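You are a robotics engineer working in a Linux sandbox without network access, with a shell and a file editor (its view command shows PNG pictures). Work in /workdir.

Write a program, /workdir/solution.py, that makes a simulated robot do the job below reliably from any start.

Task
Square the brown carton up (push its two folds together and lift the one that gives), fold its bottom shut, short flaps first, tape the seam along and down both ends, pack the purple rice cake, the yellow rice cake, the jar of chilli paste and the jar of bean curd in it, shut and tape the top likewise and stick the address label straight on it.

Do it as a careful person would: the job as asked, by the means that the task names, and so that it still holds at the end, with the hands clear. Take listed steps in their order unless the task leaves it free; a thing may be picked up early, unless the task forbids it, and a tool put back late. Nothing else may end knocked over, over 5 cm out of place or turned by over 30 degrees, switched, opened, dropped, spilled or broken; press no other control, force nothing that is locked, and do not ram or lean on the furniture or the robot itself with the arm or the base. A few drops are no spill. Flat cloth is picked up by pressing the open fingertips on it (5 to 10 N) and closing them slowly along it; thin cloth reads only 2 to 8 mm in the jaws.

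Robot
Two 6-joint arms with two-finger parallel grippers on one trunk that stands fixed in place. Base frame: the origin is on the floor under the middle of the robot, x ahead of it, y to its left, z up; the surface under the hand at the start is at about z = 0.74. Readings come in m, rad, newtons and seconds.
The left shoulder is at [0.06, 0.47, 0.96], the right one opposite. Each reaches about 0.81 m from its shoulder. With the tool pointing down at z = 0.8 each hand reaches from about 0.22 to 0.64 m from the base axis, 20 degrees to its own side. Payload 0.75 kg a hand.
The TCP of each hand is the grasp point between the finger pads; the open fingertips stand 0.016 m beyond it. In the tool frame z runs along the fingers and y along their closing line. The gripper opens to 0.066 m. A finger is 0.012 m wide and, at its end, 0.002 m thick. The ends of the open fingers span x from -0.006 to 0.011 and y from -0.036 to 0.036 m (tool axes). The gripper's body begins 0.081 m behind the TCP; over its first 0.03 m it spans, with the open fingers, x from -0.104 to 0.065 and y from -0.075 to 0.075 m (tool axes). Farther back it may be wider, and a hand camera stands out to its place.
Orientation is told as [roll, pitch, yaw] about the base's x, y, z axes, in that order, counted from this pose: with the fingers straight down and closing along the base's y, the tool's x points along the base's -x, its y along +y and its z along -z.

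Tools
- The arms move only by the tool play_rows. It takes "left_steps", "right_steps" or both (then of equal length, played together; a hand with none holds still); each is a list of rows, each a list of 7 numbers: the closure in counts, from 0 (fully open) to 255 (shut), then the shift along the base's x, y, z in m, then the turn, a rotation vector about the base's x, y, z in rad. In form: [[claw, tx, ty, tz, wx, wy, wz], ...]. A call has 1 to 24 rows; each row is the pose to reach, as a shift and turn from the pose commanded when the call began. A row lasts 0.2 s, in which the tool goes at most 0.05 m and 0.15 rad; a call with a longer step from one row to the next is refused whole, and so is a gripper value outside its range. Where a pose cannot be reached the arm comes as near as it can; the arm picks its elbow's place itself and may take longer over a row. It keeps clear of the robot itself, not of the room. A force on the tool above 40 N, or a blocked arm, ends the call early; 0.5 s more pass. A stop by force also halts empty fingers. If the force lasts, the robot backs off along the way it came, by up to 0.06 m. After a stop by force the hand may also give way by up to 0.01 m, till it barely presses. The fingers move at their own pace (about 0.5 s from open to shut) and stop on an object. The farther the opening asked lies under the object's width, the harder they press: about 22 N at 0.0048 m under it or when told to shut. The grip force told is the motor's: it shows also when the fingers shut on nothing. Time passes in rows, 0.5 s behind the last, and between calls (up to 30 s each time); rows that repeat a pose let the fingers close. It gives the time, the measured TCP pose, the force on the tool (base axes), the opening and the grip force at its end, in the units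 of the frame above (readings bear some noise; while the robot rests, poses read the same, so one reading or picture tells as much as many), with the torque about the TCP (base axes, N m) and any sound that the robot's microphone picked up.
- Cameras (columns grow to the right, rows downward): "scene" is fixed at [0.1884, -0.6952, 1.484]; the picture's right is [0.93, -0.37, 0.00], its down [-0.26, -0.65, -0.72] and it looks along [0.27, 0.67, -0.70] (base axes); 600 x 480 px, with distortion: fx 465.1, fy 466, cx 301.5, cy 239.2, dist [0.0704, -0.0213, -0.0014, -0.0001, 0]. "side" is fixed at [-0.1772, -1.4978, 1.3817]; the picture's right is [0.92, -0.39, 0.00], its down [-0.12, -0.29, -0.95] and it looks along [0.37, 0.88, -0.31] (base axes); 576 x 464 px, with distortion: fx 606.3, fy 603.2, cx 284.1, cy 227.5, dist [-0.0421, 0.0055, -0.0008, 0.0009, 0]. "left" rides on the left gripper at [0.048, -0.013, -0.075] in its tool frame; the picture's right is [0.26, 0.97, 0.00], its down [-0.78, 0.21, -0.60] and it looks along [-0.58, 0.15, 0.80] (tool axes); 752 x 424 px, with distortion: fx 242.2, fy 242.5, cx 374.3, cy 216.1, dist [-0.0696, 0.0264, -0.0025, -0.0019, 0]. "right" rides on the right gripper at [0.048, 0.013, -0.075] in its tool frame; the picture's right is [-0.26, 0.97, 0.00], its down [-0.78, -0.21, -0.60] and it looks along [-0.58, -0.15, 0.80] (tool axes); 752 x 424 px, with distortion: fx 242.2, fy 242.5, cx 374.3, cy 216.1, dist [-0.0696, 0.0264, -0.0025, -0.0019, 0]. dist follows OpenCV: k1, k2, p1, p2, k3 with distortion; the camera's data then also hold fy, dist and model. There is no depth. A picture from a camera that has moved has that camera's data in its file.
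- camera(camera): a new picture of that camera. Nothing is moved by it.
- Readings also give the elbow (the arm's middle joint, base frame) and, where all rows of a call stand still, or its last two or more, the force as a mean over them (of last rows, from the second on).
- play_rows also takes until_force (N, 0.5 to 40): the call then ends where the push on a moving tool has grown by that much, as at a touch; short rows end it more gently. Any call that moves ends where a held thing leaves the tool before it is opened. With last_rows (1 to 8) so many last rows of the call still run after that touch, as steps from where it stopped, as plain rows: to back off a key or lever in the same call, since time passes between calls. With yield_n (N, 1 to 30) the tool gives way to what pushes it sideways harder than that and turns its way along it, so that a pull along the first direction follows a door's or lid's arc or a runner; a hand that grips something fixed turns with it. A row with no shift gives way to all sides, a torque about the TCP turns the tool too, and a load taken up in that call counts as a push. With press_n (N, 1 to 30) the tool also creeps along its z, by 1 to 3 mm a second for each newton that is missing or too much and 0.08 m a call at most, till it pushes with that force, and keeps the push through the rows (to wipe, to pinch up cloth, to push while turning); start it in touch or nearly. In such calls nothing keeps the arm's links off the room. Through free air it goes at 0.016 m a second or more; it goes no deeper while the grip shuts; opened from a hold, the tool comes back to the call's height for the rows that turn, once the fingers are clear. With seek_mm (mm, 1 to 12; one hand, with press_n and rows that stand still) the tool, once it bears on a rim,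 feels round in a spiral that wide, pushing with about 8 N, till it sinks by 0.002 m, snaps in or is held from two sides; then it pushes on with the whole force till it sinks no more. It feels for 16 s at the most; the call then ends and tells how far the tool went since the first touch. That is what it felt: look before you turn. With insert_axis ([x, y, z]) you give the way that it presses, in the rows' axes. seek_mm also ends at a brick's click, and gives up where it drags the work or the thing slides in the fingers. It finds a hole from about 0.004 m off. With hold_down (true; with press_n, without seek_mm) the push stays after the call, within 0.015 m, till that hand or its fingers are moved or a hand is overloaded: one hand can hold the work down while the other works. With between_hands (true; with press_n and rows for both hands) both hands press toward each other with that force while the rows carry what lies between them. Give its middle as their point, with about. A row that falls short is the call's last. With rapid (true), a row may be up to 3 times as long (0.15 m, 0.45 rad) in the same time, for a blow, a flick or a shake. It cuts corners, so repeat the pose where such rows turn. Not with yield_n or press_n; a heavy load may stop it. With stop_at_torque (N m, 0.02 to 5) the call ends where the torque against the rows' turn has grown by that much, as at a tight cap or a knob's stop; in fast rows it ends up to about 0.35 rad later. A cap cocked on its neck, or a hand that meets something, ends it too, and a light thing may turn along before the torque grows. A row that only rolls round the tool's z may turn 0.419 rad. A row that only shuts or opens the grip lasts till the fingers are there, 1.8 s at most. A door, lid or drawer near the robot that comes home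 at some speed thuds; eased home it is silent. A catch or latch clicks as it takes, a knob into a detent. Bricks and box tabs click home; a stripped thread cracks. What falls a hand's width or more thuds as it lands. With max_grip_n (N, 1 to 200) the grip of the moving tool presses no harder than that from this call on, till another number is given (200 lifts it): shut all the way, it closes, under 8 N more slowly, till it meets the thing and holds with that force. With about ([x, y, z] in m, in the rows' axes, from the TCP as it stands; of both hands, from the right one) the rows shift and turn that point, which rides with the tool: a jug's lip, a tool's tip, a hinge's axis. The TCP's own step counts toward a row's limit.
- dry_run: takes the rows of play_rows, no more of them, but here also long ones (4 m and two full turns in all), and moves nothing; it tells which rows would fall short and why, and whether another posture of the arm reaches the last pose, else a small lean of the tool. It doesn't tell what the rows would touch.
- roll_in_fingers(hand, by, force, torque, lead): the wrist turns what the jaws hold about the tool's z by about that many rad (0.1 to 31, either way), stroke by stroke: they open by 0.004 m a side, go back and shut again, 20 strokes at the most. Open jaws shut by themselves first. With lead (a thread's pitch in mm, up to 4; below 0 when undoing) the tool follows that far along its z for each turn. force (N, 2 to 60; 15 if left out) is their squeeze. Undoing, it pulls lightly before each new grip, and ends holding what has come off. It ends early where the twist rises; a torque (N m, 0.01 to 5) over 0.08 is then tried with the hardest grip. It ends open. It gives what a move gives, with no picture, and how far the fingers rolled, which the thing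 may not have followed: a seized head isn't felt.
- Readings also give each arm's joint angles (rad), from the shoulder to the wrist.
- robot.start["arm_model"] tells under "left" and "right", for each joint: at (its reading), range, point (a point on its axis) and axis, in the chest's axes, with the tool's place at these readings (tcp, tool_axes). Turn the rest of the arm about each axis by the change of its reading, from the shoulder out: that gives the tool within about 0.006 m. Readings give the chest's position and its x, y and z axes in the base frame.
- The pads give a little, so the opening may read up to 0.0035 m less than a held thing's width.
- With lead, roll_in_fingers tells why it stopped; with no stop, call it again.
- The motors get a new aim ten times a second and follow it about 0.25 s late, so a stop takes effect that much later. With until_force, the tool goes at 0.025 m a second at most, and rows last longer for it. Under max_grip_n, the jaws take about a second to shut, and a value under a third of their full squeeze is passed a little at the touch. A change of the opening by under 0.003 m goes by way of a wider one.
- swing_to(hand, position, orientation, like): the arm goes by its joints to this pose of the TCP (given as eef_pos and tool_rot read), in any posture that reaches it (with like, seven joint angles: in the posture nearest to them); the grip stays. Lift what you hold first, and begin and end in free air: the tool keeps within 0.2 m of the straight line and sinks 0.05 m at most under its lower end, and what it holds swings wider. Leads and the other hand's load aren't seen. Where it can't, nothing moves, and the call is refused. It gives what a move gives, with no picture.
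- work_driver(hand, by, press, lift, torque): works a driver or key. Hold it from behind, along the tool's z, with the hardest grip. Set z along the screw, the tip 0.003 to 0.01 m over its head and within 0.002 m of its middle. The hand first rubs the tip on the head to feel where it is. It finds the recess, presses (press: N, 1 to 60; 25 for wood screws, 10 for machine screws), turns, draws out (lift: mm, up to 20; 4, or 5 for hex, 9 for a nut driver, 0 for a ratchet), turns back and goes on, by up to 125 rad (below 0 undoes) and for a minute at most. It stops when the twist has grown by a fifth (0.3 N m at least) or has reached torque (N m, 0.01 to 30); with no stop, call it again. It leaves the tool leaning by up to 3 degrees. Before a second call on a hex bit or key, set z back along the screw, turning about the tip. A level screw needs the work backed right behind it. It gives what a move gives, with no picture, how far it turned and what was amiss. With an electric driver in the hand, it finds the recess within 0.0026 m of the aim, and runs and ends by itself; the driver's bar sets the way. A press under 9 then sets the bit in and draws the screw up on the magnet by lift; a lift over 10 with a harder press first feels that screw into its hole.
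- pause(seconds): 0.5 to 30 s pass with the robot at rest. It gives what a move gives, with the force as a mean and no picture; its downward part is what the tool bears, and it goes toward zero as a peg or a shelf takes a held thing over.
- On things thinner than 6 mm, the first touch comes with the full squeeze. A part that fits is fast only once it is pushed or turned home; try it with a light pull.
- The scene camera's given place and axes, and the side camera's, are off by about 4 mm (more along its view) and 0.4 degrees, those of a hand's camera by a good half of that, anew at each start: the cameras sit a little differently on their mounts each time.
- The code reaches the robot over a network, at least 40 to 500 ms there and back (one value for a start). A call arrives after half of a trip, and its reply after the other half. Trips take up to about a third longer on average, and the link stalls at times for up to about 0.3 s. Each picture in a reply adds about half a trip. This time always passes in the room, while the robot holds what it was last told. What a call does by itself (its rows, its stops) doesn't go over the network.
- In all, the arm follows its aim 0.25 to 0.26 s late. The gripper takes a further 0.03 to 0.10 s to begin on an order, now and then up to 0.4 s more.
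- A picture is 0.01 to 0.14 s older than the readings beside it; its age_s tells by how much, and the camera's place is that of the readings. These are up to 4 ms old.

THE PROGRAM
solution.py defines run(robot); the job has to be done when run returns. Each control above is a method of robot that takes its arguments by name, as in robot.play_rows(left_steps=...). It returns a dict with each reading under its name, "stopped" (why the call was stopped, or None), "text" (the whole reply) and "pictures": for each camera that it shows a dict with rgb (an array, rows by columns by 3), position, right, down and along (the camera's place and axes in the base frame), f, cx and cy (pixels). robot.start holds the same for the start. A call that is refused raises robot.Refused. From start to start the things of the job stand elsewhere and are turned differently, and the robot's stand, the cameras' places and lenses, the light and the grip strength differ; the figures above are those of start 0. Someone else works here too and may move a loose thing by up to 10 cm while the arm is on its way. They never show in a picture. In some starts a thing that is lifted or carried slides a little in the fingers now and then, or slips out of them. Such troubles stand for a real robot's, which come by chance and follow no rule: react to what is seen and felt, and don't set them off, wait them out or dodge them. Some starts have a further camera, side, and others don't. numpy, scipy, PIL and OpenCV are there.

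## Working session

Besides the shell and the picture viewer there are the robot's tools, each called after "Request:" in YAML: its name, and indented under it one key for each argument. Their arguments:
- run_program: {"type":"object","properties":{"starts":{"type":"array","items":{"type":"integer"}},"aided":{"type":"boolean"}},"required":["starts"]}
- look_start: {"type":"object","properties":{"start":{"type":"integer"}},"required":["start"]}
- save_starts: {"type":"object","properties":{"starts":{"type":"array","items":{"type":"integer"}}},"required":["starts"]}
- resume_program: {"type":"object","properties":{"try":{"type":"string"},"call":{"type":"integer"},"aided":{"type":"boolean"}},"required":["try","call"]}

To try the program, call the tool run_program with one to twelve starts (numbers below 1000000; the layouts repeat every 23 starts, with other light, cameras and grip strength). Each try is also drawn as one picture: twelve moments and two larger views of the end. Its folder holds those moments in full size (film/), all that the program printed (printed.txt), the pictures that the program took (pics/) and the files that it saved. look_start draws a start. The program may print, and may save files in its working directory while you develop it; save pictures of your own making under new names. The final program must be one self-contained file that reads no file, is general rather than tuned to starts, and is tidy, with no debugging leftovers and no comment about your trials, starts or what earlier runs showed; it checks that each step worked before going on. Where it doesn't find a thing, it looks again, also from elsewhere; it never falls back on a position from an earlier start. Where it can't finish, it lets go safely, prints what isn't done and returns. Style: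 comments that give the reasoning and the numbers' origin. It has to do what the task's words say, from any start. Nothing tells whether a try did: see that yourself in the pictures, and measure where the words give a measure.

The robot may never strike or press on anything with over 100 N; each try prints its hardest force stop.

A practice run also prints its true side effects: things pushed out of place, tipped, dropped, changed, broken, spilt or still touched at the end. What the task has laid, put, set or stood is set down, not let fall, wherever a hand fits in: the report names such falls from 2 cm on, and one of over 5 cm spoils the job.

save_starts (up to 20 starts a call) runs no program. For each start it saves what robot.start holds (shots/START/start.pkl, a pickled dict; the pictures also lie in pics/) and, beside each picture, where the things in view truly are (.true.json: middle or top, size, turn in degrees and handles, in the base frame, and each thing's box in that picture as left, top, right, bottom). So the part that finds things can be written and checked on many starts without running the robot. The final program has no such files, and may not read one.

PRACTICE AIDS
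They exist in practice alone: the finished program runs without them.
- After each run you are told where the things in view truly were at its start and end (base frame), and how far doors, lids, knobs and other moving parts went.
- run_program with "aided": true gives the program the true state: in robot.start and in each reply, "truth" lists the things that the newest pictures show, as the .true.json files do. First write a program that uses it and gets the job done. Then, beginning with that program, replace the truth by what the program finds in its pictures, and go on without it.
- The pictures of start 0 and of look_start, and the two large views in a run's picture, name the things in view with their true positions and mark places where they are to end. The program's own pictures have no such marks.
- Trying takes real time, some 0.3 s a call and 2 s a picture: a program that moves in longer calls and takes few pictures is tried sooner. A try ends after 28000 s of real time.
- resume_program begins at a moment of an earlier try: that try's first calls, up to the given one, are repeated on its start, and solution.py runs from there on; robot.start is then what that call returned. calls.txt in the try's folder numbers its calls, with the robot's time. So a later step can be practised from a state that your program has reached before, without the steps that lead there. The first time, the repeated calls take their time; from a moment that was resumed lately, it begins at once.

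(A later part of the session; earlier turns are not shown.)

```bash
cd /workdir; cat > summ.py <<'EOF'
import pickle, json, glob, numpy as np
for i in range(26):
    s=pickle.load(open(f'shots/{i}/start.pkl','rb'))
    th={}
    for c in ['scene','right','left','side']:
        try: t=json.load(open(f'shots/{i}/pics/000_{c}.true.json'))
        except Exception as e: continue
        for e in t['things']: th[e['name']]=e
    print('==',i, list(s['pictures']), s['left_eef_pos'], s['right_eef_pos'], s['pictures']['scene']['position'], s['pictures']['scene']['f'], s['arm_model']['left']['point'][1], s['chest position'])
    for n,e in th.items():
        if 'flap' in n or 'wall' in n: continue
        print('   ',n,e.get('centre',e.get('top')),e.get('size'),e.get('yaw'))
EOF
python3 summ.py
python3 -c "
from PIL import Image
ims=[Image.open(f'/workdir/shots/{i}/pics/000_scene.png') for i in range(24)]
for k in range(2):
    W=Image.new('RGB',(4*500,3*400))
    for j in range(12):
        W.paste(ims[k*12+j].resize((500,400)),((j%4)*500,(j//4)*400))
    W.save(f'/workdir/pics/sheet{k}.png')
print([i.size for i in ims])
"
```

```text
== 0 ['scene', 'right', 'left', 'side'] [0.4278, 0.3385, 1.0355] [0.2757, -0.0837, 1.077] [ 0.1884 -0.6952  1.484 ] 465.1 [0.06, 0.47, 0.0] [0.0, 0.0, 0.96]
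    brown carton [0.426, -0.101, 0.742] [0.24, 0.111, 0.004] -90.0
    purple rice cake [0.363, 0.127, 0.758] [0.05, 0.123, 0.036] -103.0
    brown carton inside [0.376, -0.101, 0.828] [0.228, 0.158] -90.0
    yellow rice cake [0.367, 0.222, 0.758] [0.05, 0.123, 0.036] -82.0
    jar of chilli paste [0.335, 0.339, 0.769] [0.052, 0.052, 0.058] -65.0
    jar of bean curd [0.529, 0.121, 0.769] [0.052, 0.052, 0.058] 94.0
    address label [0.617, 0.247, 0.815] [0.076, 0.114, 0.0] -68.0
    label feeder [0.641, 0.257, 0.777] [0.12, 0.118, 0.075] -68.0
== 1 ['scene', 'right', 'left', 'side'] [0.3661, 0.3307, 1.0726] [0.344, -0.0741, 1.007] [-0.0168  0.4986  1.5378] 633.3 [0.06, 0.47, 0.0] [0.0002, -0.0002, 0.9598]
    brown carton [0.49, -0.014, 0.742] [0.24, 0.111, 0.004] -104.0
    purple rice cake [0.335, 0.185, 0.758] [0.05, 0.123, 0.036] -87.0
    brown carton inside [0.442, -0.001, 0.828] [0.228, 0.158] -104.0
    yellow rice cake [0.326, 0.344, 0.758] [0.05, 0.123, 0.036] 178.0
    jar of chilli paste [0.465, 0.172, 0.769] [0.052, 0.052, 0.058] -90.0
    jar of bean curd [0.539, 0.163, 0.769] [0.052, 0.052, 0.058] -117.0
    address label [0.515, 0.285, 0.815] [0.076, 0.114, 0.0] -90.0
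    label feeder [0.541, 0.285, 0.777] [0.12, 0.118, 0.075] -90.0
== 2 ['scene', 'right', 'left', 'side'] [0.3372, 0.249, 1.0936] [0.3943, -0.4694, 1.0341] [-0.047   0.3779  1.6077] 461.9 [0.06, 0.47, 0.0] [0.0001, -0.0001, 0.9599]
    brown carton [0.395, -0.072, 0.742] [0.24, 0.111, 0.004] -88.0
    purple rice cake [0.24, 0.118, 0.758] [0.05, 0.123, 0.036] -81.0
    brown carton inside [0.346, -0.074, 0.828] [0.228, 0.158] -88.0
    yellow rice cake [0.298, 0.314, 0.758] [0.05, 0.123, 0.036] -73.0
    jar of chilli paste [0.257, 0.216, 0.769] [0.052, 0.052, 0.058] 61.0
    jar of bean curd [0.562, 0.224, 0.769] [0.052, 0.052, 0.058] -27.0
    address label [0.411, 0.146, 0.815] [0.076, 0.114, 0.0] -73.0
    red tape gun [0.474, -0.486, 0.769] [0.307, 0.125, 0.058] -4.0
    label feeder [0.436, 0.154, 0.777] [0.12, 0.118, 0.075] -73.0
== 3 ['scene', 'right', 'left', 'side'] [0.4534, 0.2746, 0.9866] [0.3435, -0.077, 0.9625] [ 0.2181 -0.9099  1.6696] 633.3 [0.06, 0.47, 0.0] [-0.0001, -0.0002, 0.9603]
    brown carton [0.46, -0.015, 0.742] [0.24, 0.111, 0.004] -90.0
    purple rice cake [0.385, 0.185, 0.758] [0.05, 0.123, 0.036] -87.0
    brown carton inside [0.41, -0.015, 0.828] [0.228, 0.158] -90.0
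    yellow rice cake [0.373, 0.288, 0.758] [0.05, 0.123, 0.036] 73.0
    jar of chilli paste [0.515, 0.172, 0.769] [0.052, 0.052, 0.058] -90.0
    jar of bean curd [0.663, 0.153, 0.769] [0.052, 0.052, 0.058] -59.0
    address label [0.565, 0.285, 0.815] [0.076, 0.114, 0.0] -90.0
    label feeder [0.591, 0.285, 0.777] [0.12, 0.118, 0.075] -90.0
== 4 ['scene', 'right', 'left', 'side'] [0.3414, 0.3741, 1.0428] [0.3497, -0.0337, 0.9866] [-0.0656  0.3843  1.6046] 502.6 [0.06, 0.47, 0.0] [-0.0, 0.0001, 0.9601]
    brown carton [0.315, -0.032, 0.742] [0.24, 0.111, 0.004] -79.0
    purple rice cake [0.32, 0.197, 0.758] [0.05, 0.123, 0.036] -88.0
    brown carton inside [0.266, -0.041, 0.828] [0.228, 0.158] -79.0
    yellow rice cake [0.268, 0.28, 0.758] [0.05, 0.123, 0.036] -94.0
    jar of chilli paste [0.431, 0.214, 0.769] [0.052, 0.052, 0.058] -72.0
    jar of bean curd [0.321, 0.364, 0.769] [0.052, 0.052, 0.058] 152.0
    address label [0.472, 0.325, 0.815] [0.076, 0.114, 0.0] -90.0
    label feeder [0.498, 0.325, 0.777] [0.12, 0.118, 0.075] -90.0
== 5 ['scene', 'right', 'left', 'side'] [0.3332, 0.2532, 1.0493] [0.2771, -0.081, 1.0627] [ 0.2263 -0.8421  1.7382] 633.3 [0.06, 0.47, 0.0] [0.0001, 0.0, 0.9599]
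    brown carton [0.484, -0.044, 0.742] [0.24, 0.111, 0.004] -91.0
    purple rice cake [0.392, 0.159, 0.758] [0.05, 0.123, 0.036] -83.0
    brown carton inside [0.434, -0.043, 0.828] [0.228, 0.158] -91.0
    yellow rice cake [0.404, 0.274, 0.758] [0.05, 0.123, 0.036] 85.0
    jar of chilli paste [0.506, 0.132, 0.769] [0.052, 0.052, 0.058] 2.0
    jar of bean curd [0.672, 0.121, 0.769] [0.052, 0.052, 0.058] 78.0
    address label [0.621, 0.283, 0.815] [0.076, 0.114, 0.0] -104.0
    label feeder [0.646, 0.276, 0.777] [0.12, 0.118, 0.075] -104.0
== 6 ['scene', 'right', 'left', 'side'] [0.3206, 0.1502, 1.0612] [0.3466, -0.0622, 1.0211] [ 0.2204 -0.6769  1.5094] 487.6 [0.06, 0.47, 0.0] [0.0, -0.0001, 0.9599]
    brown carton [0.483, -0.109, 0.742] [0.24, 0.111, 0.004] -92.0
    purple rice cake [0.363, 0.109, 0.758] [0.05, 0.123, 0.036] -75.0
    brown carton inside [0.433, -0.107, 0.828] [0.228, 0.158] -92.0
    yellow rice cake [0.479, 0.168, 0.758] [0.05, 0.123, 0.036] 5.0
    jar of chilli paste [0.44, 0.31, 0.769] [0.052, 0.052, 0.058] -55.0
    jar of bean curd [0.641, 0.131, 0.769] [0.052, 0.052, 0.058] 177.0
    address label [0.574, 0.273, 0.815] [0.076, 0.114, 0.0] -105.0
== 7 ['scene', 'right', 'left', 'side'] [0.3076, 0.1761, 1.0889] [0.3308, -0.1218, 0.9857] [ 0.2619 -0.7823  1.3509] 497.0 [0.06, 0.47, 0.0] [-0.0, -0.0, 0.9599]
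    brown carton [0.352, -0.092, 0.742] [0.24, 0.111, 0.004] -92.0
    purple rice cake [0.267, 0.124, 0.758] [0.05, 0.123, 0.036] -99.0
    brown carton inside [0.303, -0.09, 0.828] [0.228, 0.158] -92.0
    yellow rice cake [0.291, 0.342, 0.758] [0.05, 0.123, 0.036] 54.0
    jar of chilli paste [0.501, 0.131, 0.769] [0.052, 0.052, 0.058] 159.0
    jar of bean curd [0.57, 0.014, 0.769] [0.052, 0.052, 0.058] -18.0
    address label [0.454, 0.284, 0.815] [0.076, 0.114, 0.0] -119.0
== 8 ['scene', 'right', 'left', 'side'] [0.4396, 0.3052, 0.9844] [0.2846, -0.0469, 1.0512] [ 0.2538 -0.6176  1.591 ] 499.3 [0.06, 0.47, 0.0] [-0.0001, -0.0001, 0.96]
    brown carton [0.486, -0.086, 0.742] [0.24, 0.111, 0.004] -77.0
    purple rice cake [0.391, 0.144, 0.758] [0.05, 0.123, 0.036] -69.0
    brown carton inside [0.438, -0.097, 0.828] [0.228, 0.158] -77.0
    yellow rice cake [0.368, 0.337, 0.758] [0.05, 0.123, 0.036] 72.0
    jar of chilli paste [0.59, 0.142, 0.769] [0.052, 0.052, 0.058] -113.0
    jar of bean curd [0.683, 0.15, 0.769] [0.052, 0.052, 0.058] -138.0
    address label [0.53, 0.271, 0.815] [0.076, 0.114, 0.0] -85.0
    label feeder [0.556, 0.274, 0.777] [0.12, 0.118, 0.075] -85.0
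== 9 ['scene', 'right', 'left', 'side'] [0.4608, 0.327, 0.9912] [0.3389, -0.0957, 0.9863] [ 0.2634 -0.6875  1.5381] 487.8 [0.06, 0.47, 0.0] [-0.0001, -0.0, 0.9601]
    purple rice cake [0.302, 0.14, 0.758] [0.05, 0.123, 0.036] -17.0
    brown carton inside [0.306, -0.095, 0.828] [0.228, 0.158] -75.0
    yellow rice cake [0.348, 0.354, 0.758] [0.05, 0.123, 0.036] 13.0
    jar of chilli paste [0.438, 0.12, 0.769] [0.052, 0.052, 0.058] -119.0
    jar of bean curd [0.63, 0.11, 0.769] [0.052, 0.052, 0.058] -45.0
    address label [0.471, 0.295, 0.815] [0.076, 0.114, 0.0] -85.0
    label feeder [0.497, 0.297, 0.777] [0.12, 0.118, 0.075] -85.0
== 10 ['scene', 'right', 'left', 'side'] [0.3565, 0.2184, 0.9871] [0.3451, -0.0686, 0.9882] [-0.3035 -0.7802  2.2904] 633.3 [0.06, 0.47, 0.0] [0.0001, -0.0, 0.9601]
    brown carton [0.286, -0.052, 0.742] [0.24, 0.111, 0.004] -91.0
    purple rice cake [0.361, 0.18, 0.758] [0.05, 0.123, 0.036] -172.0
    brown carton inside [0.236, -0.051, 0.828] [0.228, 0.158] -91.0
    yellow rice cake [0.242, 0.286, 0.758] [0.05, 0.123, 0.036] 37.0
    jar of chilli paste [0.552, 0.039, 0.769] [0.052, 0.052, 0.058] -95.0
    jar of bean curd [0.466, 0.121, 0.769] [0.052, 0.052, 0.058] -85.0
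    address label [0.511, 0.249, 0.815] [0.076, 0.114, 0.0] -66.0
    label feeder [0.534, 0.259, 0.777] [0.12, 0.118, 0.075] -66.0
== 11 ['scene', 'right', 'left', 'side'] [0.4588, 0.346, 1.0212] [0.3505, 0.0087, 0.9604] [ 0.2299 -0.6657  1.4058] 482.1 [0.06, 0.47, 0.0] [0.0001, -0.0, 0.9601]
    purple rice cake [0.327, 0.215, 0.758] [0.05, 0.123, 0.036] 73.0
    brown carton inside [0.307, -0.025, 0.828] [0.228, 0.158] -72.0
    yellow rice cake [0.289, 0.351, 0.758] [0.05, 0.123, 0.036] 104.0
    jar of chilli paste [0.463, 0.211, 0.769] [0.052, 0.052, 0.058] 165.0
    jar of bean curd [0.542, 0.175, 0.769] [0.052, 0.052, 0.058] 178.0
    address label [0.523, 0.341, 0.815] [0.076, 0.114, 0.0] -84.0
    label feeder [0.549, 0.343, 0.777] [0.12, 0.118, 0.075] -84.0
== 12 ['scene', 'right', 'left', 'side'] [0.2621, 0.125, 1.0807] [0.3444, -0.0734, 1.0014] [ 0.2117 -1.0178  1.6725] 633.3 [0.06, 0.47, 0.0] [0.0, -0.0, 0.96]
    brown carton [0.268, -0.081, 0.742] [0.24, 0.111, 0.004] -84.0
    purple rice cake [0.284, 0.106, 0.758] [0.05, 0.123, 0.036] -84.0
    brown carton inside [0.219, -0.086, 0.828] [0.228, 0.158] -84.0
    yellow rice cake [0.315, 0.249, 0.758] [0.05, 0.123, 0.036] 160.0
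    jar of chilli paste [0.469, 0.104, 0.769] [0.052, 0.052, 0.058] -98.0
    jar of bean curd [0.545, -0.028, 0.769] [0.052, 0.052, 0.058] -179.0
    address label [0.549, 0.219, 0.815] [0.076, 0.114, 0.0] -93.0
== 13 ['scene', 'right', 'left', 'side'] [0.3793, 0.2656, 1.0244] [0.282, -0.06, 1.0504] [ 0.2214 -0.5294  1.5538] 502.8 [0.06, 0.47, 0.0] [-0.0, -0.0002, 0.9601]
    brown carton [0.441, -0.014, 0.742] [0.24, 0.111, 0.004] -83.0
    purple rice cake [0.27, 0.199, 0.758] [0.05, 0.123, 0.036] 12.0
    brown carton inside [0.392, -0.021, 0.828] [0.228, 0.158] -83.0
    yellow rice cake [0.38, 0.374, 0.758] [0.05, 0.123, 0.036] -60.0
    jar of chilli paste [0.399, 0.171, 0.769] [0.052, 0.052, 0.058] -7.0
    jar of bean curd [0.602, 0.141, 0.769] [0.052, 0.052, 0.058] -151.0
    address label [0.541, 0.32, 0.815] [0.076, 0.114, 0.0] -81.0
    label feeder [0.567, 0.324, 0.777] [0.12, 0.118, 0.075] -81.0
== 14 ['scene', 'right', 'left', 'side'] [0.3136, 0.164, 1.0502] [0.3998, -0.1138, 0.9619] [ 0.0649 -0.7731  1.3707] 471.0 [0.06, 0.47, 0.0] [0.0004, -0.0002, 0.9599]
    brown carton [0.369, -0.099, 0.742] [0.24, 0.111, 0.004] -96.0
    purple rice cake [0.296, 0.112, 0.758] [0.05, 0.123, 0.036] 103.0
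    brown carton inside [0.319, -0.094, 0.828] [0.228, 0.158] -96.0
    yellow rice cake [0.406, 0.332, 0.758] [0.05, 0.123, 0.036] 145.0
    jar of chilli paste [0.331, 0.205, 0.769] [0.052, 0.052, 0.058] -95.0
    jar of bean curd [0.616, 0.048, 0.769] [0.052, 0.052, 0.058] 50.0
    address label [0.56, 0.173, 0.815] [0.076, 0.114, 0.0] -64.0
== 15 ['scene', 'right', 'left', 'side'] [0.3567, 0.2183, 1.0467] [0.3384, -0.0996, 0.9849] [ 0.1364 -0.5313  1.6008] 521.4 [0.06, 0.47, 0.0] [0.0001, 0.0002, 0.9601]
    brown carton [0.447, -0.077, 0.742] [0.24, 0.111, 0.004] -100.0
    purple rice cake [0.337, 0.172, 0.758] [0.05, 0.123, 0.036] 10.0
    brown carton inside [0.399, -0.068, 0.828] [0.228, 0.158] -100.0
    yellow rice cake [0.354, 0.309, 0.758] [0.05, 0.123, 0.036] 106.0
    jar of chilli paste [0.421, 0.217, 0.769] [0.052, 0.052, 0.058] -80.0
    jar of bean curd [0.603, 0.118, 0.769] [0.052, 0.052, 0.058] 86.0
    address label [0.562, 0.223, 0.815] [0.076, 0.114, 0.0] -89.0
== 16 ['scene', 'right', 'left', 'side'] [0.3804, 0.27, 1.0657] [0.3492, -0.0341, 0.9616] [ 0.1821 -0.4593  1.6081] 491.0 [0.06, 0.47, 0.0] [0.0002, 0.0, 0.9599]
    brown carton [0.41, -0.015, 0.742] [0.24, 0.111, 0.004] -90.0
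    purple rice cake [0.335, 0.185, 0.758] [0.05, 0.123, 0.036] -87.0
    brown carton inside [0.36, -0.015, 0.828] [0.228, 0.158] -90.0
    yellow rice cake [0.302, 0.298, 0.758] [0.05, 0.123, 0.036] -35.0
    jar of chilli paste [0.42, 0.278, 0.769] [0.052, 0.052, 0.058] 174.0
    jar of bean curd [0.616, 0.156, 0.769] [0.052, 0.052, 0.058] 180.0
    address label [0.515, 0.285, 0.815] [0.076, 0.114, 0.0] -90.0
== 17 ['scene', 'right', 'left', 'side'] [0.3331, 0.3317, 1.0752] [0.287, -0.0199, 1.0351] [ 0.0479 -0.8041  1.7444] 633.3 [0.06, 0.47, 0.0] [0.0001, -0.0, 0.9599]
    brown carton [0.378, -0.017, 0.742] [0.24, 0.111, 0.004] -89.0
    purple rice cake [0.331, 0.167, 0.758] [0.05, 0.123, 0.036] -99.0
    brown carton inside [0.328, -0.018, 0.828] [0.228, 0.158] -89.0
    yellow rice cake [0.396, 0.318, 0.758] [0.05, 0.123, 0.036] 19.0
    jar of chilli paste [0.281, 0.266, 0.769] [0.052, 0.052, 0.058] 91.0
    jar of bean curd [0.555, 0.161, 0.769] [0.052, 0.052, 0.058] -144.0
    address label [0.571, 0.286, 0.815] [0.076, 0.114, 0.0] -77.0
== 18 ['scene', 'right', 'left', 'side'] [0.3052, 0.1793, 1.0651] [0.3428, -0.081, 0.9939] [ 0.221  -0.576   1.5625] 487.2 [0.06, 0.47, 0.0] [0.0, 0.0001, 0.9601]
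    brown carton [0.445, -0.087, 0.742] [0.24, 0.111, 0.004] -93.0
    purple rice cake [0.39, 0.151, 0.758] [0.05, 0.123, 0.036] -66.0
    brown carton inside [0.396, -0.084, 0.828] [0.228, 0.158] -93.0
    yellow rice cake [0.421, 0.276, 0.758] [0.05, 0.123, 0.036] -50.0
    jar of chilli paste [0.503, 0.155, 0.769] [0.052, 0.052, 0.058] -78.0
    jar of bean curd [0.634, 0.094, 0.769] [0.052, 0.052, 0.058] 152.0
    address label [0.598, 0.243, 0.815] [0.076, 0.114, 0.0] -73.0
== 19 ['scene', 'right', 'left', 'side'] [0.4006, 0.2668, 1.0541] [0.2806, -0.0693, 1.0557] [ 0.1792 -0.5606  1.5701] 480.3 [0.06, 0.47, 0.0] [0.0002, -0.0001, 0.96]
    brown carton [0.416, -0.063, 0.742] [0.24, 0.111, 0.004] -77.0
    purple rice cake [0.325, 0.167, 0.758] [0.05, 0.123, 0.036] -92.0
    brown carton inside [0.367, -0.074, 0.828] [0.228, 0.158] -77.0
    yellow rice cake [0.271, 0.307, 0.758] [0.05, 0.123, 0.036] 20.0
    jar of chilli paste [0.444, 0.295, 0.769] [0.052, 0.052, 0.058] -12.0
    jar of bean curd [0.637, 0.161, 0.769] [0.052, 0.052, 0.058] 81.0
    address label [0.567, 0.284, 0.815] [0.076, 0.114, 0.0] -90.0
    label feeder [0.593, 0.284, 0.777] [0.12, 0.118, 0.075] -90.0
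== 20 ['scene', 'right', 'left', 'side'] [0.3394, 0.3735, 1.0119] [0.3499, -0.0175, 0.9612] [0.8127 0.3082 1.673 ] 587.7 [0.06, 0.47, 0.0] [-0.0, -0.0003, 0.9599]
    brown carton [0.473, 0.013, 0.742] [0.24, 0.111, 0.004] -106.0
    purple rice cake [0.328, 0.372, 0.758] [0.05, 0.123, 0.036] -123.0
    brown carton inside [0.425, 0.026, 0.828] [0.228, 0.158] -106.0
    yellow rice cake [0.391, 0.237, 0.758] [0.05, 0.123, 0.036] 12.0
    jar of chilli paste [0.282, 0.232, 0.769] [0.052, 0.052, 0.058] 81.0
    jar of bean curd [0.538, 0.193, 0.769] [0.052, 0.052, 0.058] -71.0
    address label [0.484, 0.337, 0.815] [0.076, 0.114, 0.0] -96.0
    label feeder [0.51, 0.335, 0.777] [0.12, 0.118, 0.075] -96.0
== 21 ['scene', 'right', 'left', 'side'] [0.3987, 0.2924, 1.0373] [0.3458, -0.0616, 0.9621] [ 0.3334 -0.7298  1.4961] 505.1 [0.06, 0.47, 0.0] [0.0001, 0.0001, 0.9601]
    brown carton [0.455, -0.086, 0.742] [0.24, 0.111, 0.004] -87.0
    purple rice cake [0.377, 0.2, 0.758] [0.05, 0.123, 0.036] -81.0
    brown carton inside [0.405, -0.089, 0.828] [0.228, 0.158] -87.0
    yellow rice cake [0.333, 0.332, 0.758] [0.05, 0.123, 0.036] -78.0
    jar of chilli paste [0.309, 0.112, 0.769] [0.052, 0.052, 0.058] 42.0
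    jar of bean curd [0.544, 0.113, 0.769] [0.052, 0.052, 0.058] 173.0
    address label [0.548, 0.27, 0.815] [0.076, 0.114, 0.0] -116.0
    label feeder [0.571, 0.259, 0.777] [0.12, 0.118, 0.075] -116.0
== 22 ['scene', 'right', 'left', 'side'] [0.4134, 0.2676, 0.9895] [0.3385, -0.098, 1.0218] [ 0.2536 -0.7008  1.5576] 470.8 [0.06, 0.47, 0.0] [0.0, 0.0, 0.9599]
    brown carton [0.424, -0.07, 0.742] [0.24, 0.111, 0.004] -76.0
    purple rice cake [0.327, 0.154, 0.758] [0.05, 0.123, 0.036] -82.0
    brown carton inside [0.376, -0.082, 0.828] [0.228, 0.158] -76.0
    yellow rice cake [0.345, 0.318, 0.758] [0.05, 0.123, 0.036] -163.0
    jar of chilli paste [0.239, 0.347, 0.769] [0.052, 0.052, 0.058] 41.0
    jar of bean curd [0.541, 0.117, 0.769] [0.052, 0.052, 0.058] -87.0
    address label [0.523, 0.23, 0.815] [0.076, 0.114, 0.0] -91.0
    label feeder [0.549, 0.229, 0.777] [0.12, 0.118, 0.075] -91.0
== 23 ['scene', 'right', 'left', 'side'] [0.4109, 0.2499, 1.0119] [0.2726, -0.094, 1.0766] [ 0.3871 -0.6672  1.5558] 429.2 [0.06, 0.47, 0.0] [0.0, 0.0, 0.9601]
    brown carton [0.426, -0.101, 0.742] [0.24, 0.111, 0.004] -90.0
    purple rice cake [0.363, 0.127, 0.758] [0.05, 0.123, 0.036] -103.0
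    brown carton inside [0.376, -0.101, 0.828] [0.228, 0.158] -90.0
    yellow rice cake [0.367, 0.221, 0.758] [0.05, 0.123, 0.036] -82.0
    jar of chilli paste [0.335, 0.339, 0.769] [0.052, 0.052, 0.058] -65.0
    jar of bean curd [0.529, 0.121, 0.769] [0.052, 0.052, 0.058] 94.0
    address label [0.617, 0.247, 0.815] [0.076, 0.114, 0.0] -68.0
    label feeder [0.641, 0.257, 0.777] [0.12, 0.118, 0.075] -68.0
== 24 ['scene', 'right', 'left', 'side'] [0.4428, 0.3992, 1.0641] [0.3493, -0.0369, 0.9631] [ 0.1737 -0.5776  1.5099] 574.1 [0.06, 0.47, 0.0] [-0.0001, 0.0001, 0.9601]
    brown carton [0.49, -0.014, 0.742] [0.24, 0.111, 0.004] -104.0
    purple rice cake [0.335, 0.185, 0.758] [0.05, 0.123, 0.036] -87.0
    brown carton inside [0.442, -0.001, 0.828] [0.228, 0.158] -104.0
    yellow rice cake [0.326, 0.344, 0.758] [0.05, 0.123, 0.036] 178.0
    jar of chilli paste [0.465, 0.172, 0.769] [0.052, 0.052, 0.058] -90.0
    jar of bean curd [0.539, 0.163, 0.769] [0.052, 0.052, 0.058] -117.0
    address label [0.515, 0.285, 0.815] [0.076, 0.114, 0.0] -90.0
== 25 ['scene', 'right', 'left', 'side'] [0.3326, 0.2549, 1.0953] [0.3945, -0.4695, 1.0339] [ 0.093  -0.5602  1.6233] 499.8 [0.06, 0.47, 0.0] [-0.0, -0.0, 0.9601]
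    brown carton [0.395, -0.072, 0.742] [0.24, 0.111, 0.004] -88.0
    purple rice cake [0.24, 0.118, 0.758] [0.05, 0.123, 0.036] -81.0
    brown carton inside [0.346, -0.074, 0.828] [0.228, 0.158] -88.0
    yellow rice cake [0.298, 0.314, 0.758] [0.05, 0.123, 0.036] -73.0
    jar of chilli paste [0.257, 0.216, 0.769] [0.052, 0.052, 0.058] 61.0
    jar of bean curd [0.562, 0.224, 0.769] [0.052, 0.052, 0.058] -27.0
    address label [0.411, 0.146, 0.815] [0.076, 0.114, 0.0] -73.0
    red tape gun [0.474, -0.486, 0.769] [0.307, 0.125, 0.058] -4.0
    label feeder [0.436, 0.154, 0.777] [0.12, 0.118, 0.075] -73.0
[(600, 480), (600, 480), (600, 480), (600, 480), (600, 480), (600, 480), (600, 480), (600, 480), (600, 480), (600, 480), (600, 480), (600, 480), (600, 480), (600, 480), (600, 480), (600, 480), (600, 480), (600, 480), (600, 480), (600, 480), (600, 480), (600, 480), (600, 480), (600, 480)]
```

View /workdir/pics/sheet0.png

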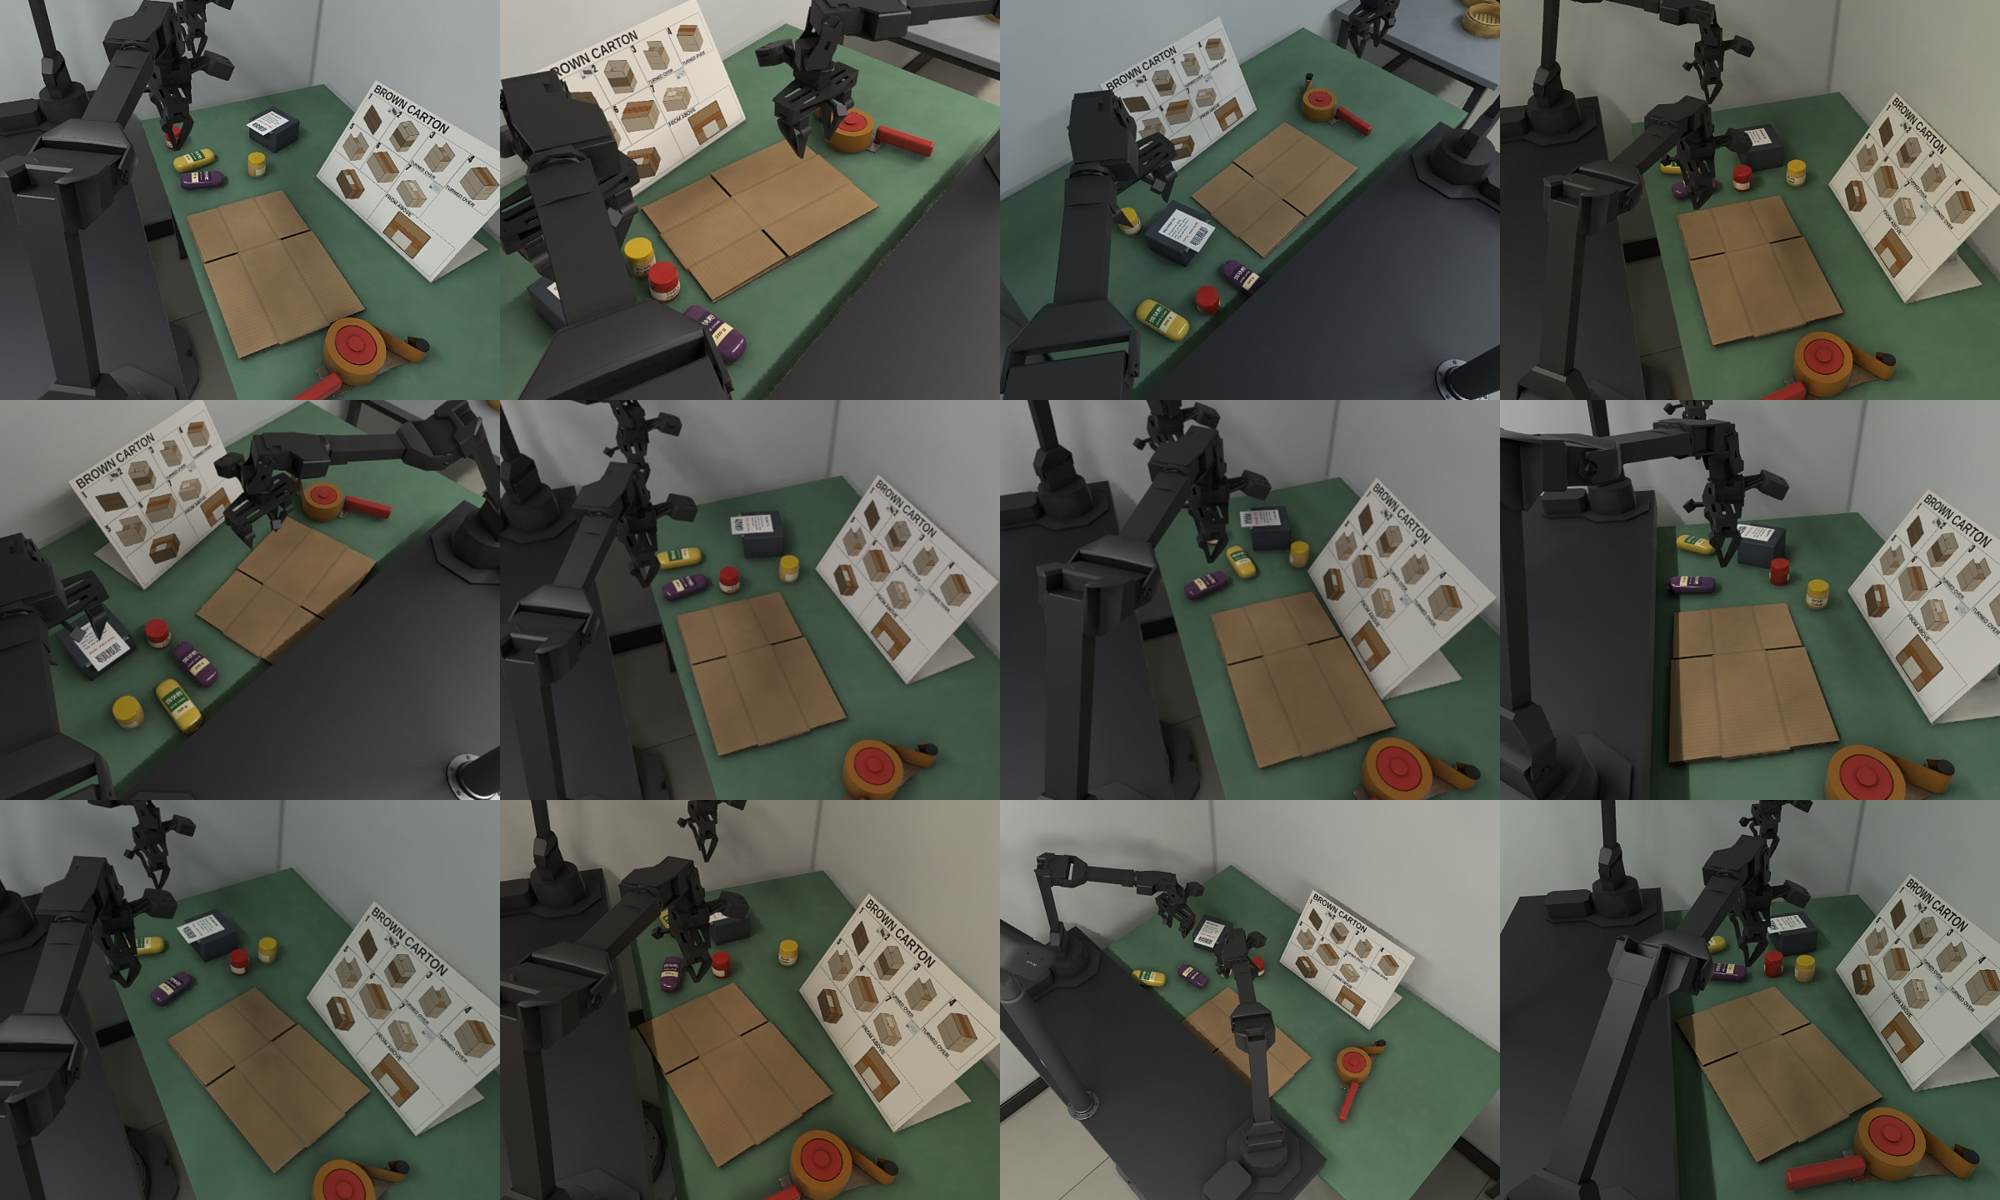

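View /workdir/pics/sheet1.png

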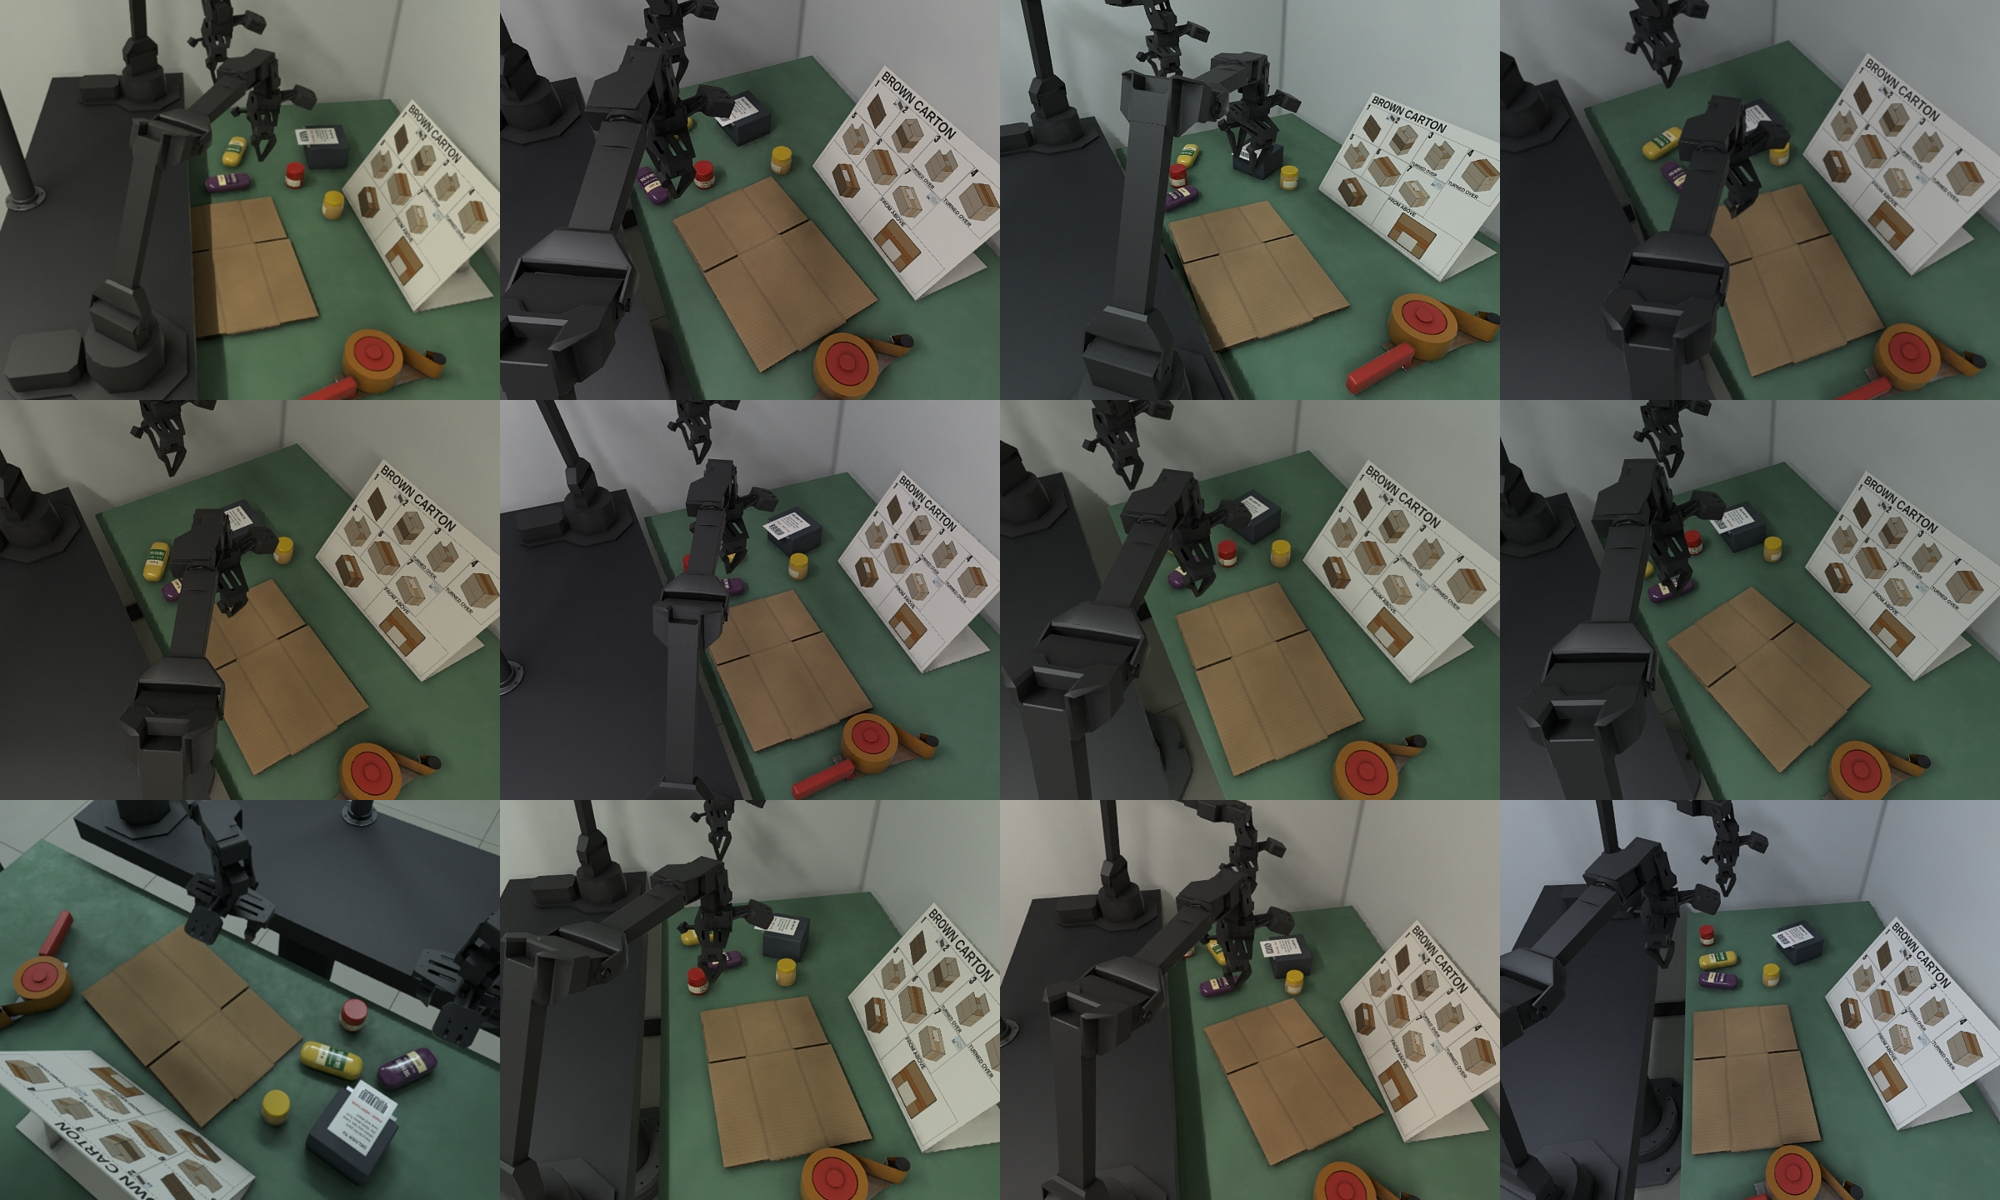

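```bash
cd /workdir; cat > solution.py <<'EOF'
import numpy as np, os, sys, time
from scipy.spatial.transform import Rotation as Rot
from PIL import Image
def run(robot):
    print(os.getcwd(), os.listdir('.'), sys.path)
    print(os.path.exists('/workdir/shots'))
    print([a for a in dir(robot) if not a.startswith('_')])
    def show(r, tag):
        print(tag, r['text'])
    r=robot.swing_to(hand='right', position=[0.52,-0.12,1.02], orientation=[0,-0.35,0]); show(r,'a')
    r=robot.camera(camera='right'); print(r.keys()); show(r,'cam')
    r=robot.swing_to(hand='right', position=[0.58,-0.2,0.95], orientation=[0,-0.35,0]); show(r,'a')
    r=robot.camera(camera='right')
    r=robot.swing_to(hand='right', position=[0.58,-0.02,0.95], orientation=[0,-0.35,0]); show(r,'a')
    r=robot.camera(camera='right')
    r=robot.swing_to(hand='right', position=[0.42,-0.45,0.98], orientation=[0,0.3,0]); show(r,'a')
    r=robot.camera(camera='right')
    r=robot.swing_to(hand='right', position=[0.45,-0.47,0.88], orientation=[0,0.3,0]); show(r,'a')
    r=robot.camera(camera='right')
    r=robot.play_rows(right_steps=[[0,0,0,0.02,0,0,0],[0,0,0,0.04,0,0,0]]); show(r,'rows'); print(r.keys(), r['pictures'].keys())
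    r=robot.dry_run(right_steps=[[0,0,0,0.02,0,0,0],[0,0.9,0,0.04,0,0,0]]); show(r,'dry'); print(r.keys())
    r=robot.camera(camera='scene')
    r=robot.camera(camera='side')
EOF
```

```text
(no output)
```

Request:
run_program:
  starts: [0]
  aided: true

```text
start 0: the program crashed; ended at 3 s after 5 calls; force stops 0; side effects: none; picture: runs/003_start0/film.png
truly, at the start (base frame, m): brown carton middle [0.426, -0.101, 0.742], turned -90.0 degrees; purple rice cake middle [0.363, 0.127, 0.758], turned -103.0 degrees; brown carton inside top [0.376, -0.101, 0.828], turned -90.0 degrees; yellow rice cake middle [0.367, 0.222, 0.758], turned -82.0 degrees; jar of chilli paste middle [0.335, 0.339, 0.769], turned -65.0 degrees; jar of bean curd middle [0.529, 0.121, 0.769], turned 94.0 degrees; address label middle [0.617, 0.247, 0.815], turned -68.0 degrees; brown carton left bottom flap middle [0.331, -0.066, 0.749], turned to 0.0 degrees (shut 90.0, open 0.0); brown carton front bottom flap middle [0.327, -0.101, 0.742], turned to 0.0 degrees (shut 90.0, open 0.0); label feeder middle [0.641, 0.257, 0.777], turned -68.0 degrees; brown carton left wall middle [0.426, -0.066, 0.749], turned to 2.0 degrees (shut 90.0, open 0.0); brown carton back bottom flap middle [0.327, -0.271, 0.752], turned to 0.0 degrees (shut 90.0, open 0.0); brown carton right bottom flap middle [0.331, -0.306, 0.745], turned to -0.0 degrees (shut 90.0, open 0.0); brown carton back wall middle [0.426, -0.271, 0.752], turned to 178.0 degrees (shut 90.0, open 0.0); brown carton left top flap middle [0.521, -0.065, 0.749], turned to 0.0 degrees (shut 90.0, open 0.0); brown carton front top flap middle [0.525, -0.101, 0.742], turned to 0.0 degrees (shut 90.0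, open 0.0)
truly, at the end (base frame, m): brown carton middle [0.426, -0.101, 0.742], turned -90.0 degrees; purple rice cake middle [0.363, 0.127, 0.758], turned -103.0 degrees; brown carton inside top [0.376, -0.101, 0.828], turned -90.0 degrees; yellow rice cake middle [0.367, 0.222, 0.758], turned -82.0 degrees; jar of chilli paste middle [0.335, 0.339, 0.769], turned -65.0 degrees; jar of bean curd middle [0.529, 0.121, 0.769], turned 94.0 degrees; address label middle [0.617, 0.247, 0.815], turned -68.0 degrees; brown carton back top flap middle [0.525, -0.27, 0.752], turned to 0.0 degrees (shut 90.0, open 0.0); brown carton right top flap middle [0.521, -0.306, 0.745], turned to -0.0 degrees (shut 90.0, open 0.0); brown carton front top flap middle [0.525, -0.101, 0.742], turned to 0.0 degrees (shut 90.0, open 0.0); brown carton left top flap middle [0.521, -0.065, 0.749], turned to 0.0 degrees (shut 90.0, open 0.0); brown carton back wall middle [0.426, -0.271, 0.752], turned to 178.0 degrees (shut 90.0, open 0.0); leaflet middle [0.809, -0.158, 0.873], turned -81.0 degrees; brown carton right wall middle [0.426, -0.306, 0.745], turned to 2.0 degrees (shut 90.0, open 0.0); brown carton left wall middle [0.426, -0.066, 0.749], turned to 2.0 degrees (shut 90.0, open 0.0); brown carton back bottom flap middle [0.327, -0.271, 0.752], turned to 0.0 degrees (shut 90.0, open 0.0)
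truly, parts that move: brown carton left bottom flap turns from 90 (shut) to 0 (open) degrees: 0 at the start, 0 to 0 on the way, 0 at the end; brown carton front bottom flap turns from 90 (shut) to 0 (open) degrees: 0 at the start, 0 to 0 on the way, 0 at the end; brown carton left wall turns from 90 (shut) to 0 (open) degrees: 2 at the start, 2 to 2 on the way, 2 at the end; brown carton back bottom flap turns from 90 (shut) to 0 (open) degrees: 0 at the start, 0 to 0 on the way, 0 at the end; brown carton right bottom flap turns from 90 (shut) to 0 (open) degrees: -0 at the start, -0 to -0 on the way, -0 at the end; brown carton back wall turns from 90 (shut) to 0 (open) degrees: 178 at the start, 178 to 178 on the way, 178 at the end; brown carton left top flap turns from 90 (shut) to 0 (open) degrees: 0 at the start, 0 to 0 on the way, 0 at the end; brown carton front top flap turns from 90 (shut) to 0 (open) degrees: 0 at the start, 0 to 0 on the way, 0 at the end
True
['Refused', 'start']
a time: 1.2
left_eef_pos: [0.4276, 0.3386, 1.0356]
left_tool_rot: [0.008, 0.021, 0.0]
left_wrist_force: [-0.3, 0.3, -0.7]
left_wrist_torque: [0.05, 0.02, -0.02]
left_grip_width: 0.0658
left_grip_force: 0.0
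left_joint angles: [0.344, 0.12, 0.0, 1.501, 0.0, 1.543, 0.342]
left_elbow: [0.1492, 0.4372, 1.2528]
right_eef_pos: [0.5194, -0.1257, 1.0069]
right_tool_rot: [-0.018, -0.32, -0.01]
right_wrist_force: [-4.7, -4.1, -2.2]
right_wrist_torque: [0.01, 0.06, -0.03]
right_grip_width: 0.066
right_grip_force: 0.1
right_joint angles: [0.721, 0.656, 0.0, 0.796, -0.225, 1.463, 0.733]
right_elbow: [0.2348, -0.3165, 1.1596]
chest position: [0.0, 0.0, 0.96]
chest axes: [[1.0, 0.0, 0.0], [0.0, 1.0, 0.0], [0.0, 0.0, 1.0]]
dict_keys(['stopped', 'text', 'taken', 'truth', 'pictures'])
cam taken
a time: 2.4
left_eef_pos: [0.4277, 0.3386, 1.0356]
left_tool_rot: [0.008, 0.021, 0.0]
left_wrist_force: [0.5, -0.1, -0.8]
left_wrist_torque: [0.01, 0.05, 0.0]
left_grip_width: 0.0658
left_grip_force: 0.1
left_joint angles: [0.344, 0.12, 0.0, 1.501, 0.0, 1.543, 0.342]
left_elbow: [0.1492, 0.4372, 1.2528]
right_eef_pos: [0.5811, -0.2043, 0.9415]
right_tool_rot: [-0.014, -0.332, -0.009]
right_wrist_force: [0.3, 0.3, 1.6]
right_wrist_torque: [0.0, -0.01, -0.03]
right_grip_width: 0.066
right_grip_force: 0.1
right_joint angles: [0.532, 0.66, 0.0, 1.011, -0.194, 1.197, 0.59]
right_elbow: [0.2591, -0.3532, 1.1598]
chest position: [0.0, 0.0, 0.96]
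chest axes: [[1.0, 0.0, 0.0], [0.0, 1.0, 0.0], [0.0, 0.0, 1.0]]
Traceback (most recent call last):
  File "solution.py", line 14, in run
    r=robot.swing_to(hand='right', position=[0.58,-0.02,0.95], orientation=[0,-0.35,0]); show(r,'a')
Refused: it found no way there; nothing moved
```

```bash
cd /workdir; ls -R runs/003_start0 | head -50; cat runs/003_start0/calls.txt; head -c 600 runs/003_start0/printed.txt
```

```text
runs/003_start0:
calls.txt
film
film.png
pics
printed.txt
solution.py

runs/003_start0/film:
00_0s.png
01_0s.png
02_0s.png
03_0s.png
04_0s.png
05_0s.png
06_3s.png
07_3s.png
08_3s.png
09_3s.png
10_3s.png
11_3s.png

runs/003_start0/pics:
000_left.json
000_left.png
000_right.json
000_right.png
000_scene.json
000_scene.png
000_side.json
000_side.png
002_right.json
002_right.png
004_right.json
004_right.png
1 1.2 s swing_to
2 1.3 s camera
3 2.4 s swing_to
4 2.5 s camera
True
['Refused', 'start']
a time: 1.2
left_eef_pos: [0.4276, 0.3386, 1.0356]
left_tool_rot: [0.008, 0.021, 0.0]
left_wrist_force: [-0.3, 
```

View /workdir/runs/003_start0/film.png

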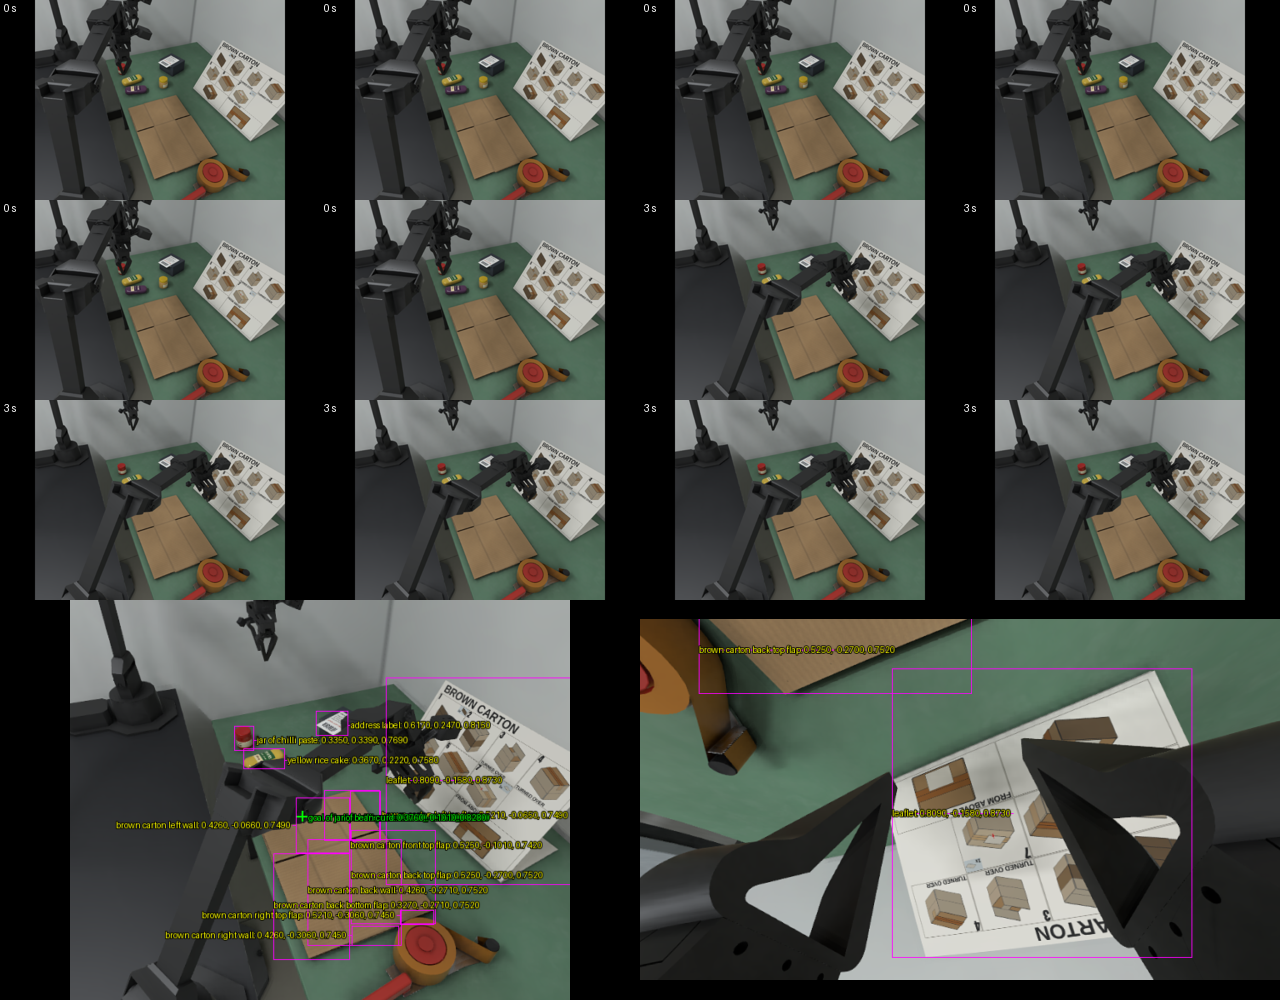

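```bash
cd /workdir; python3 -c "
from PIL import Image
a=Image.open('runs/003_start0/pics/002_right.png').rotate(180).resize((1504,848),Image.LANCZOS)
b=Image.open('runs/003_start0/pics/004_right.png').rotate(180).resize((1504,848),Image.LANCZOS)
W=Image.new('RGB',(1504,1696)); W.paste(a,(0,0)); W.paste(b,(0,848)); W.save('pics/t.png')
print(Image.open('runs/003_start0/film/00_0s.png').size)"
```

```text
(640, 400)
```

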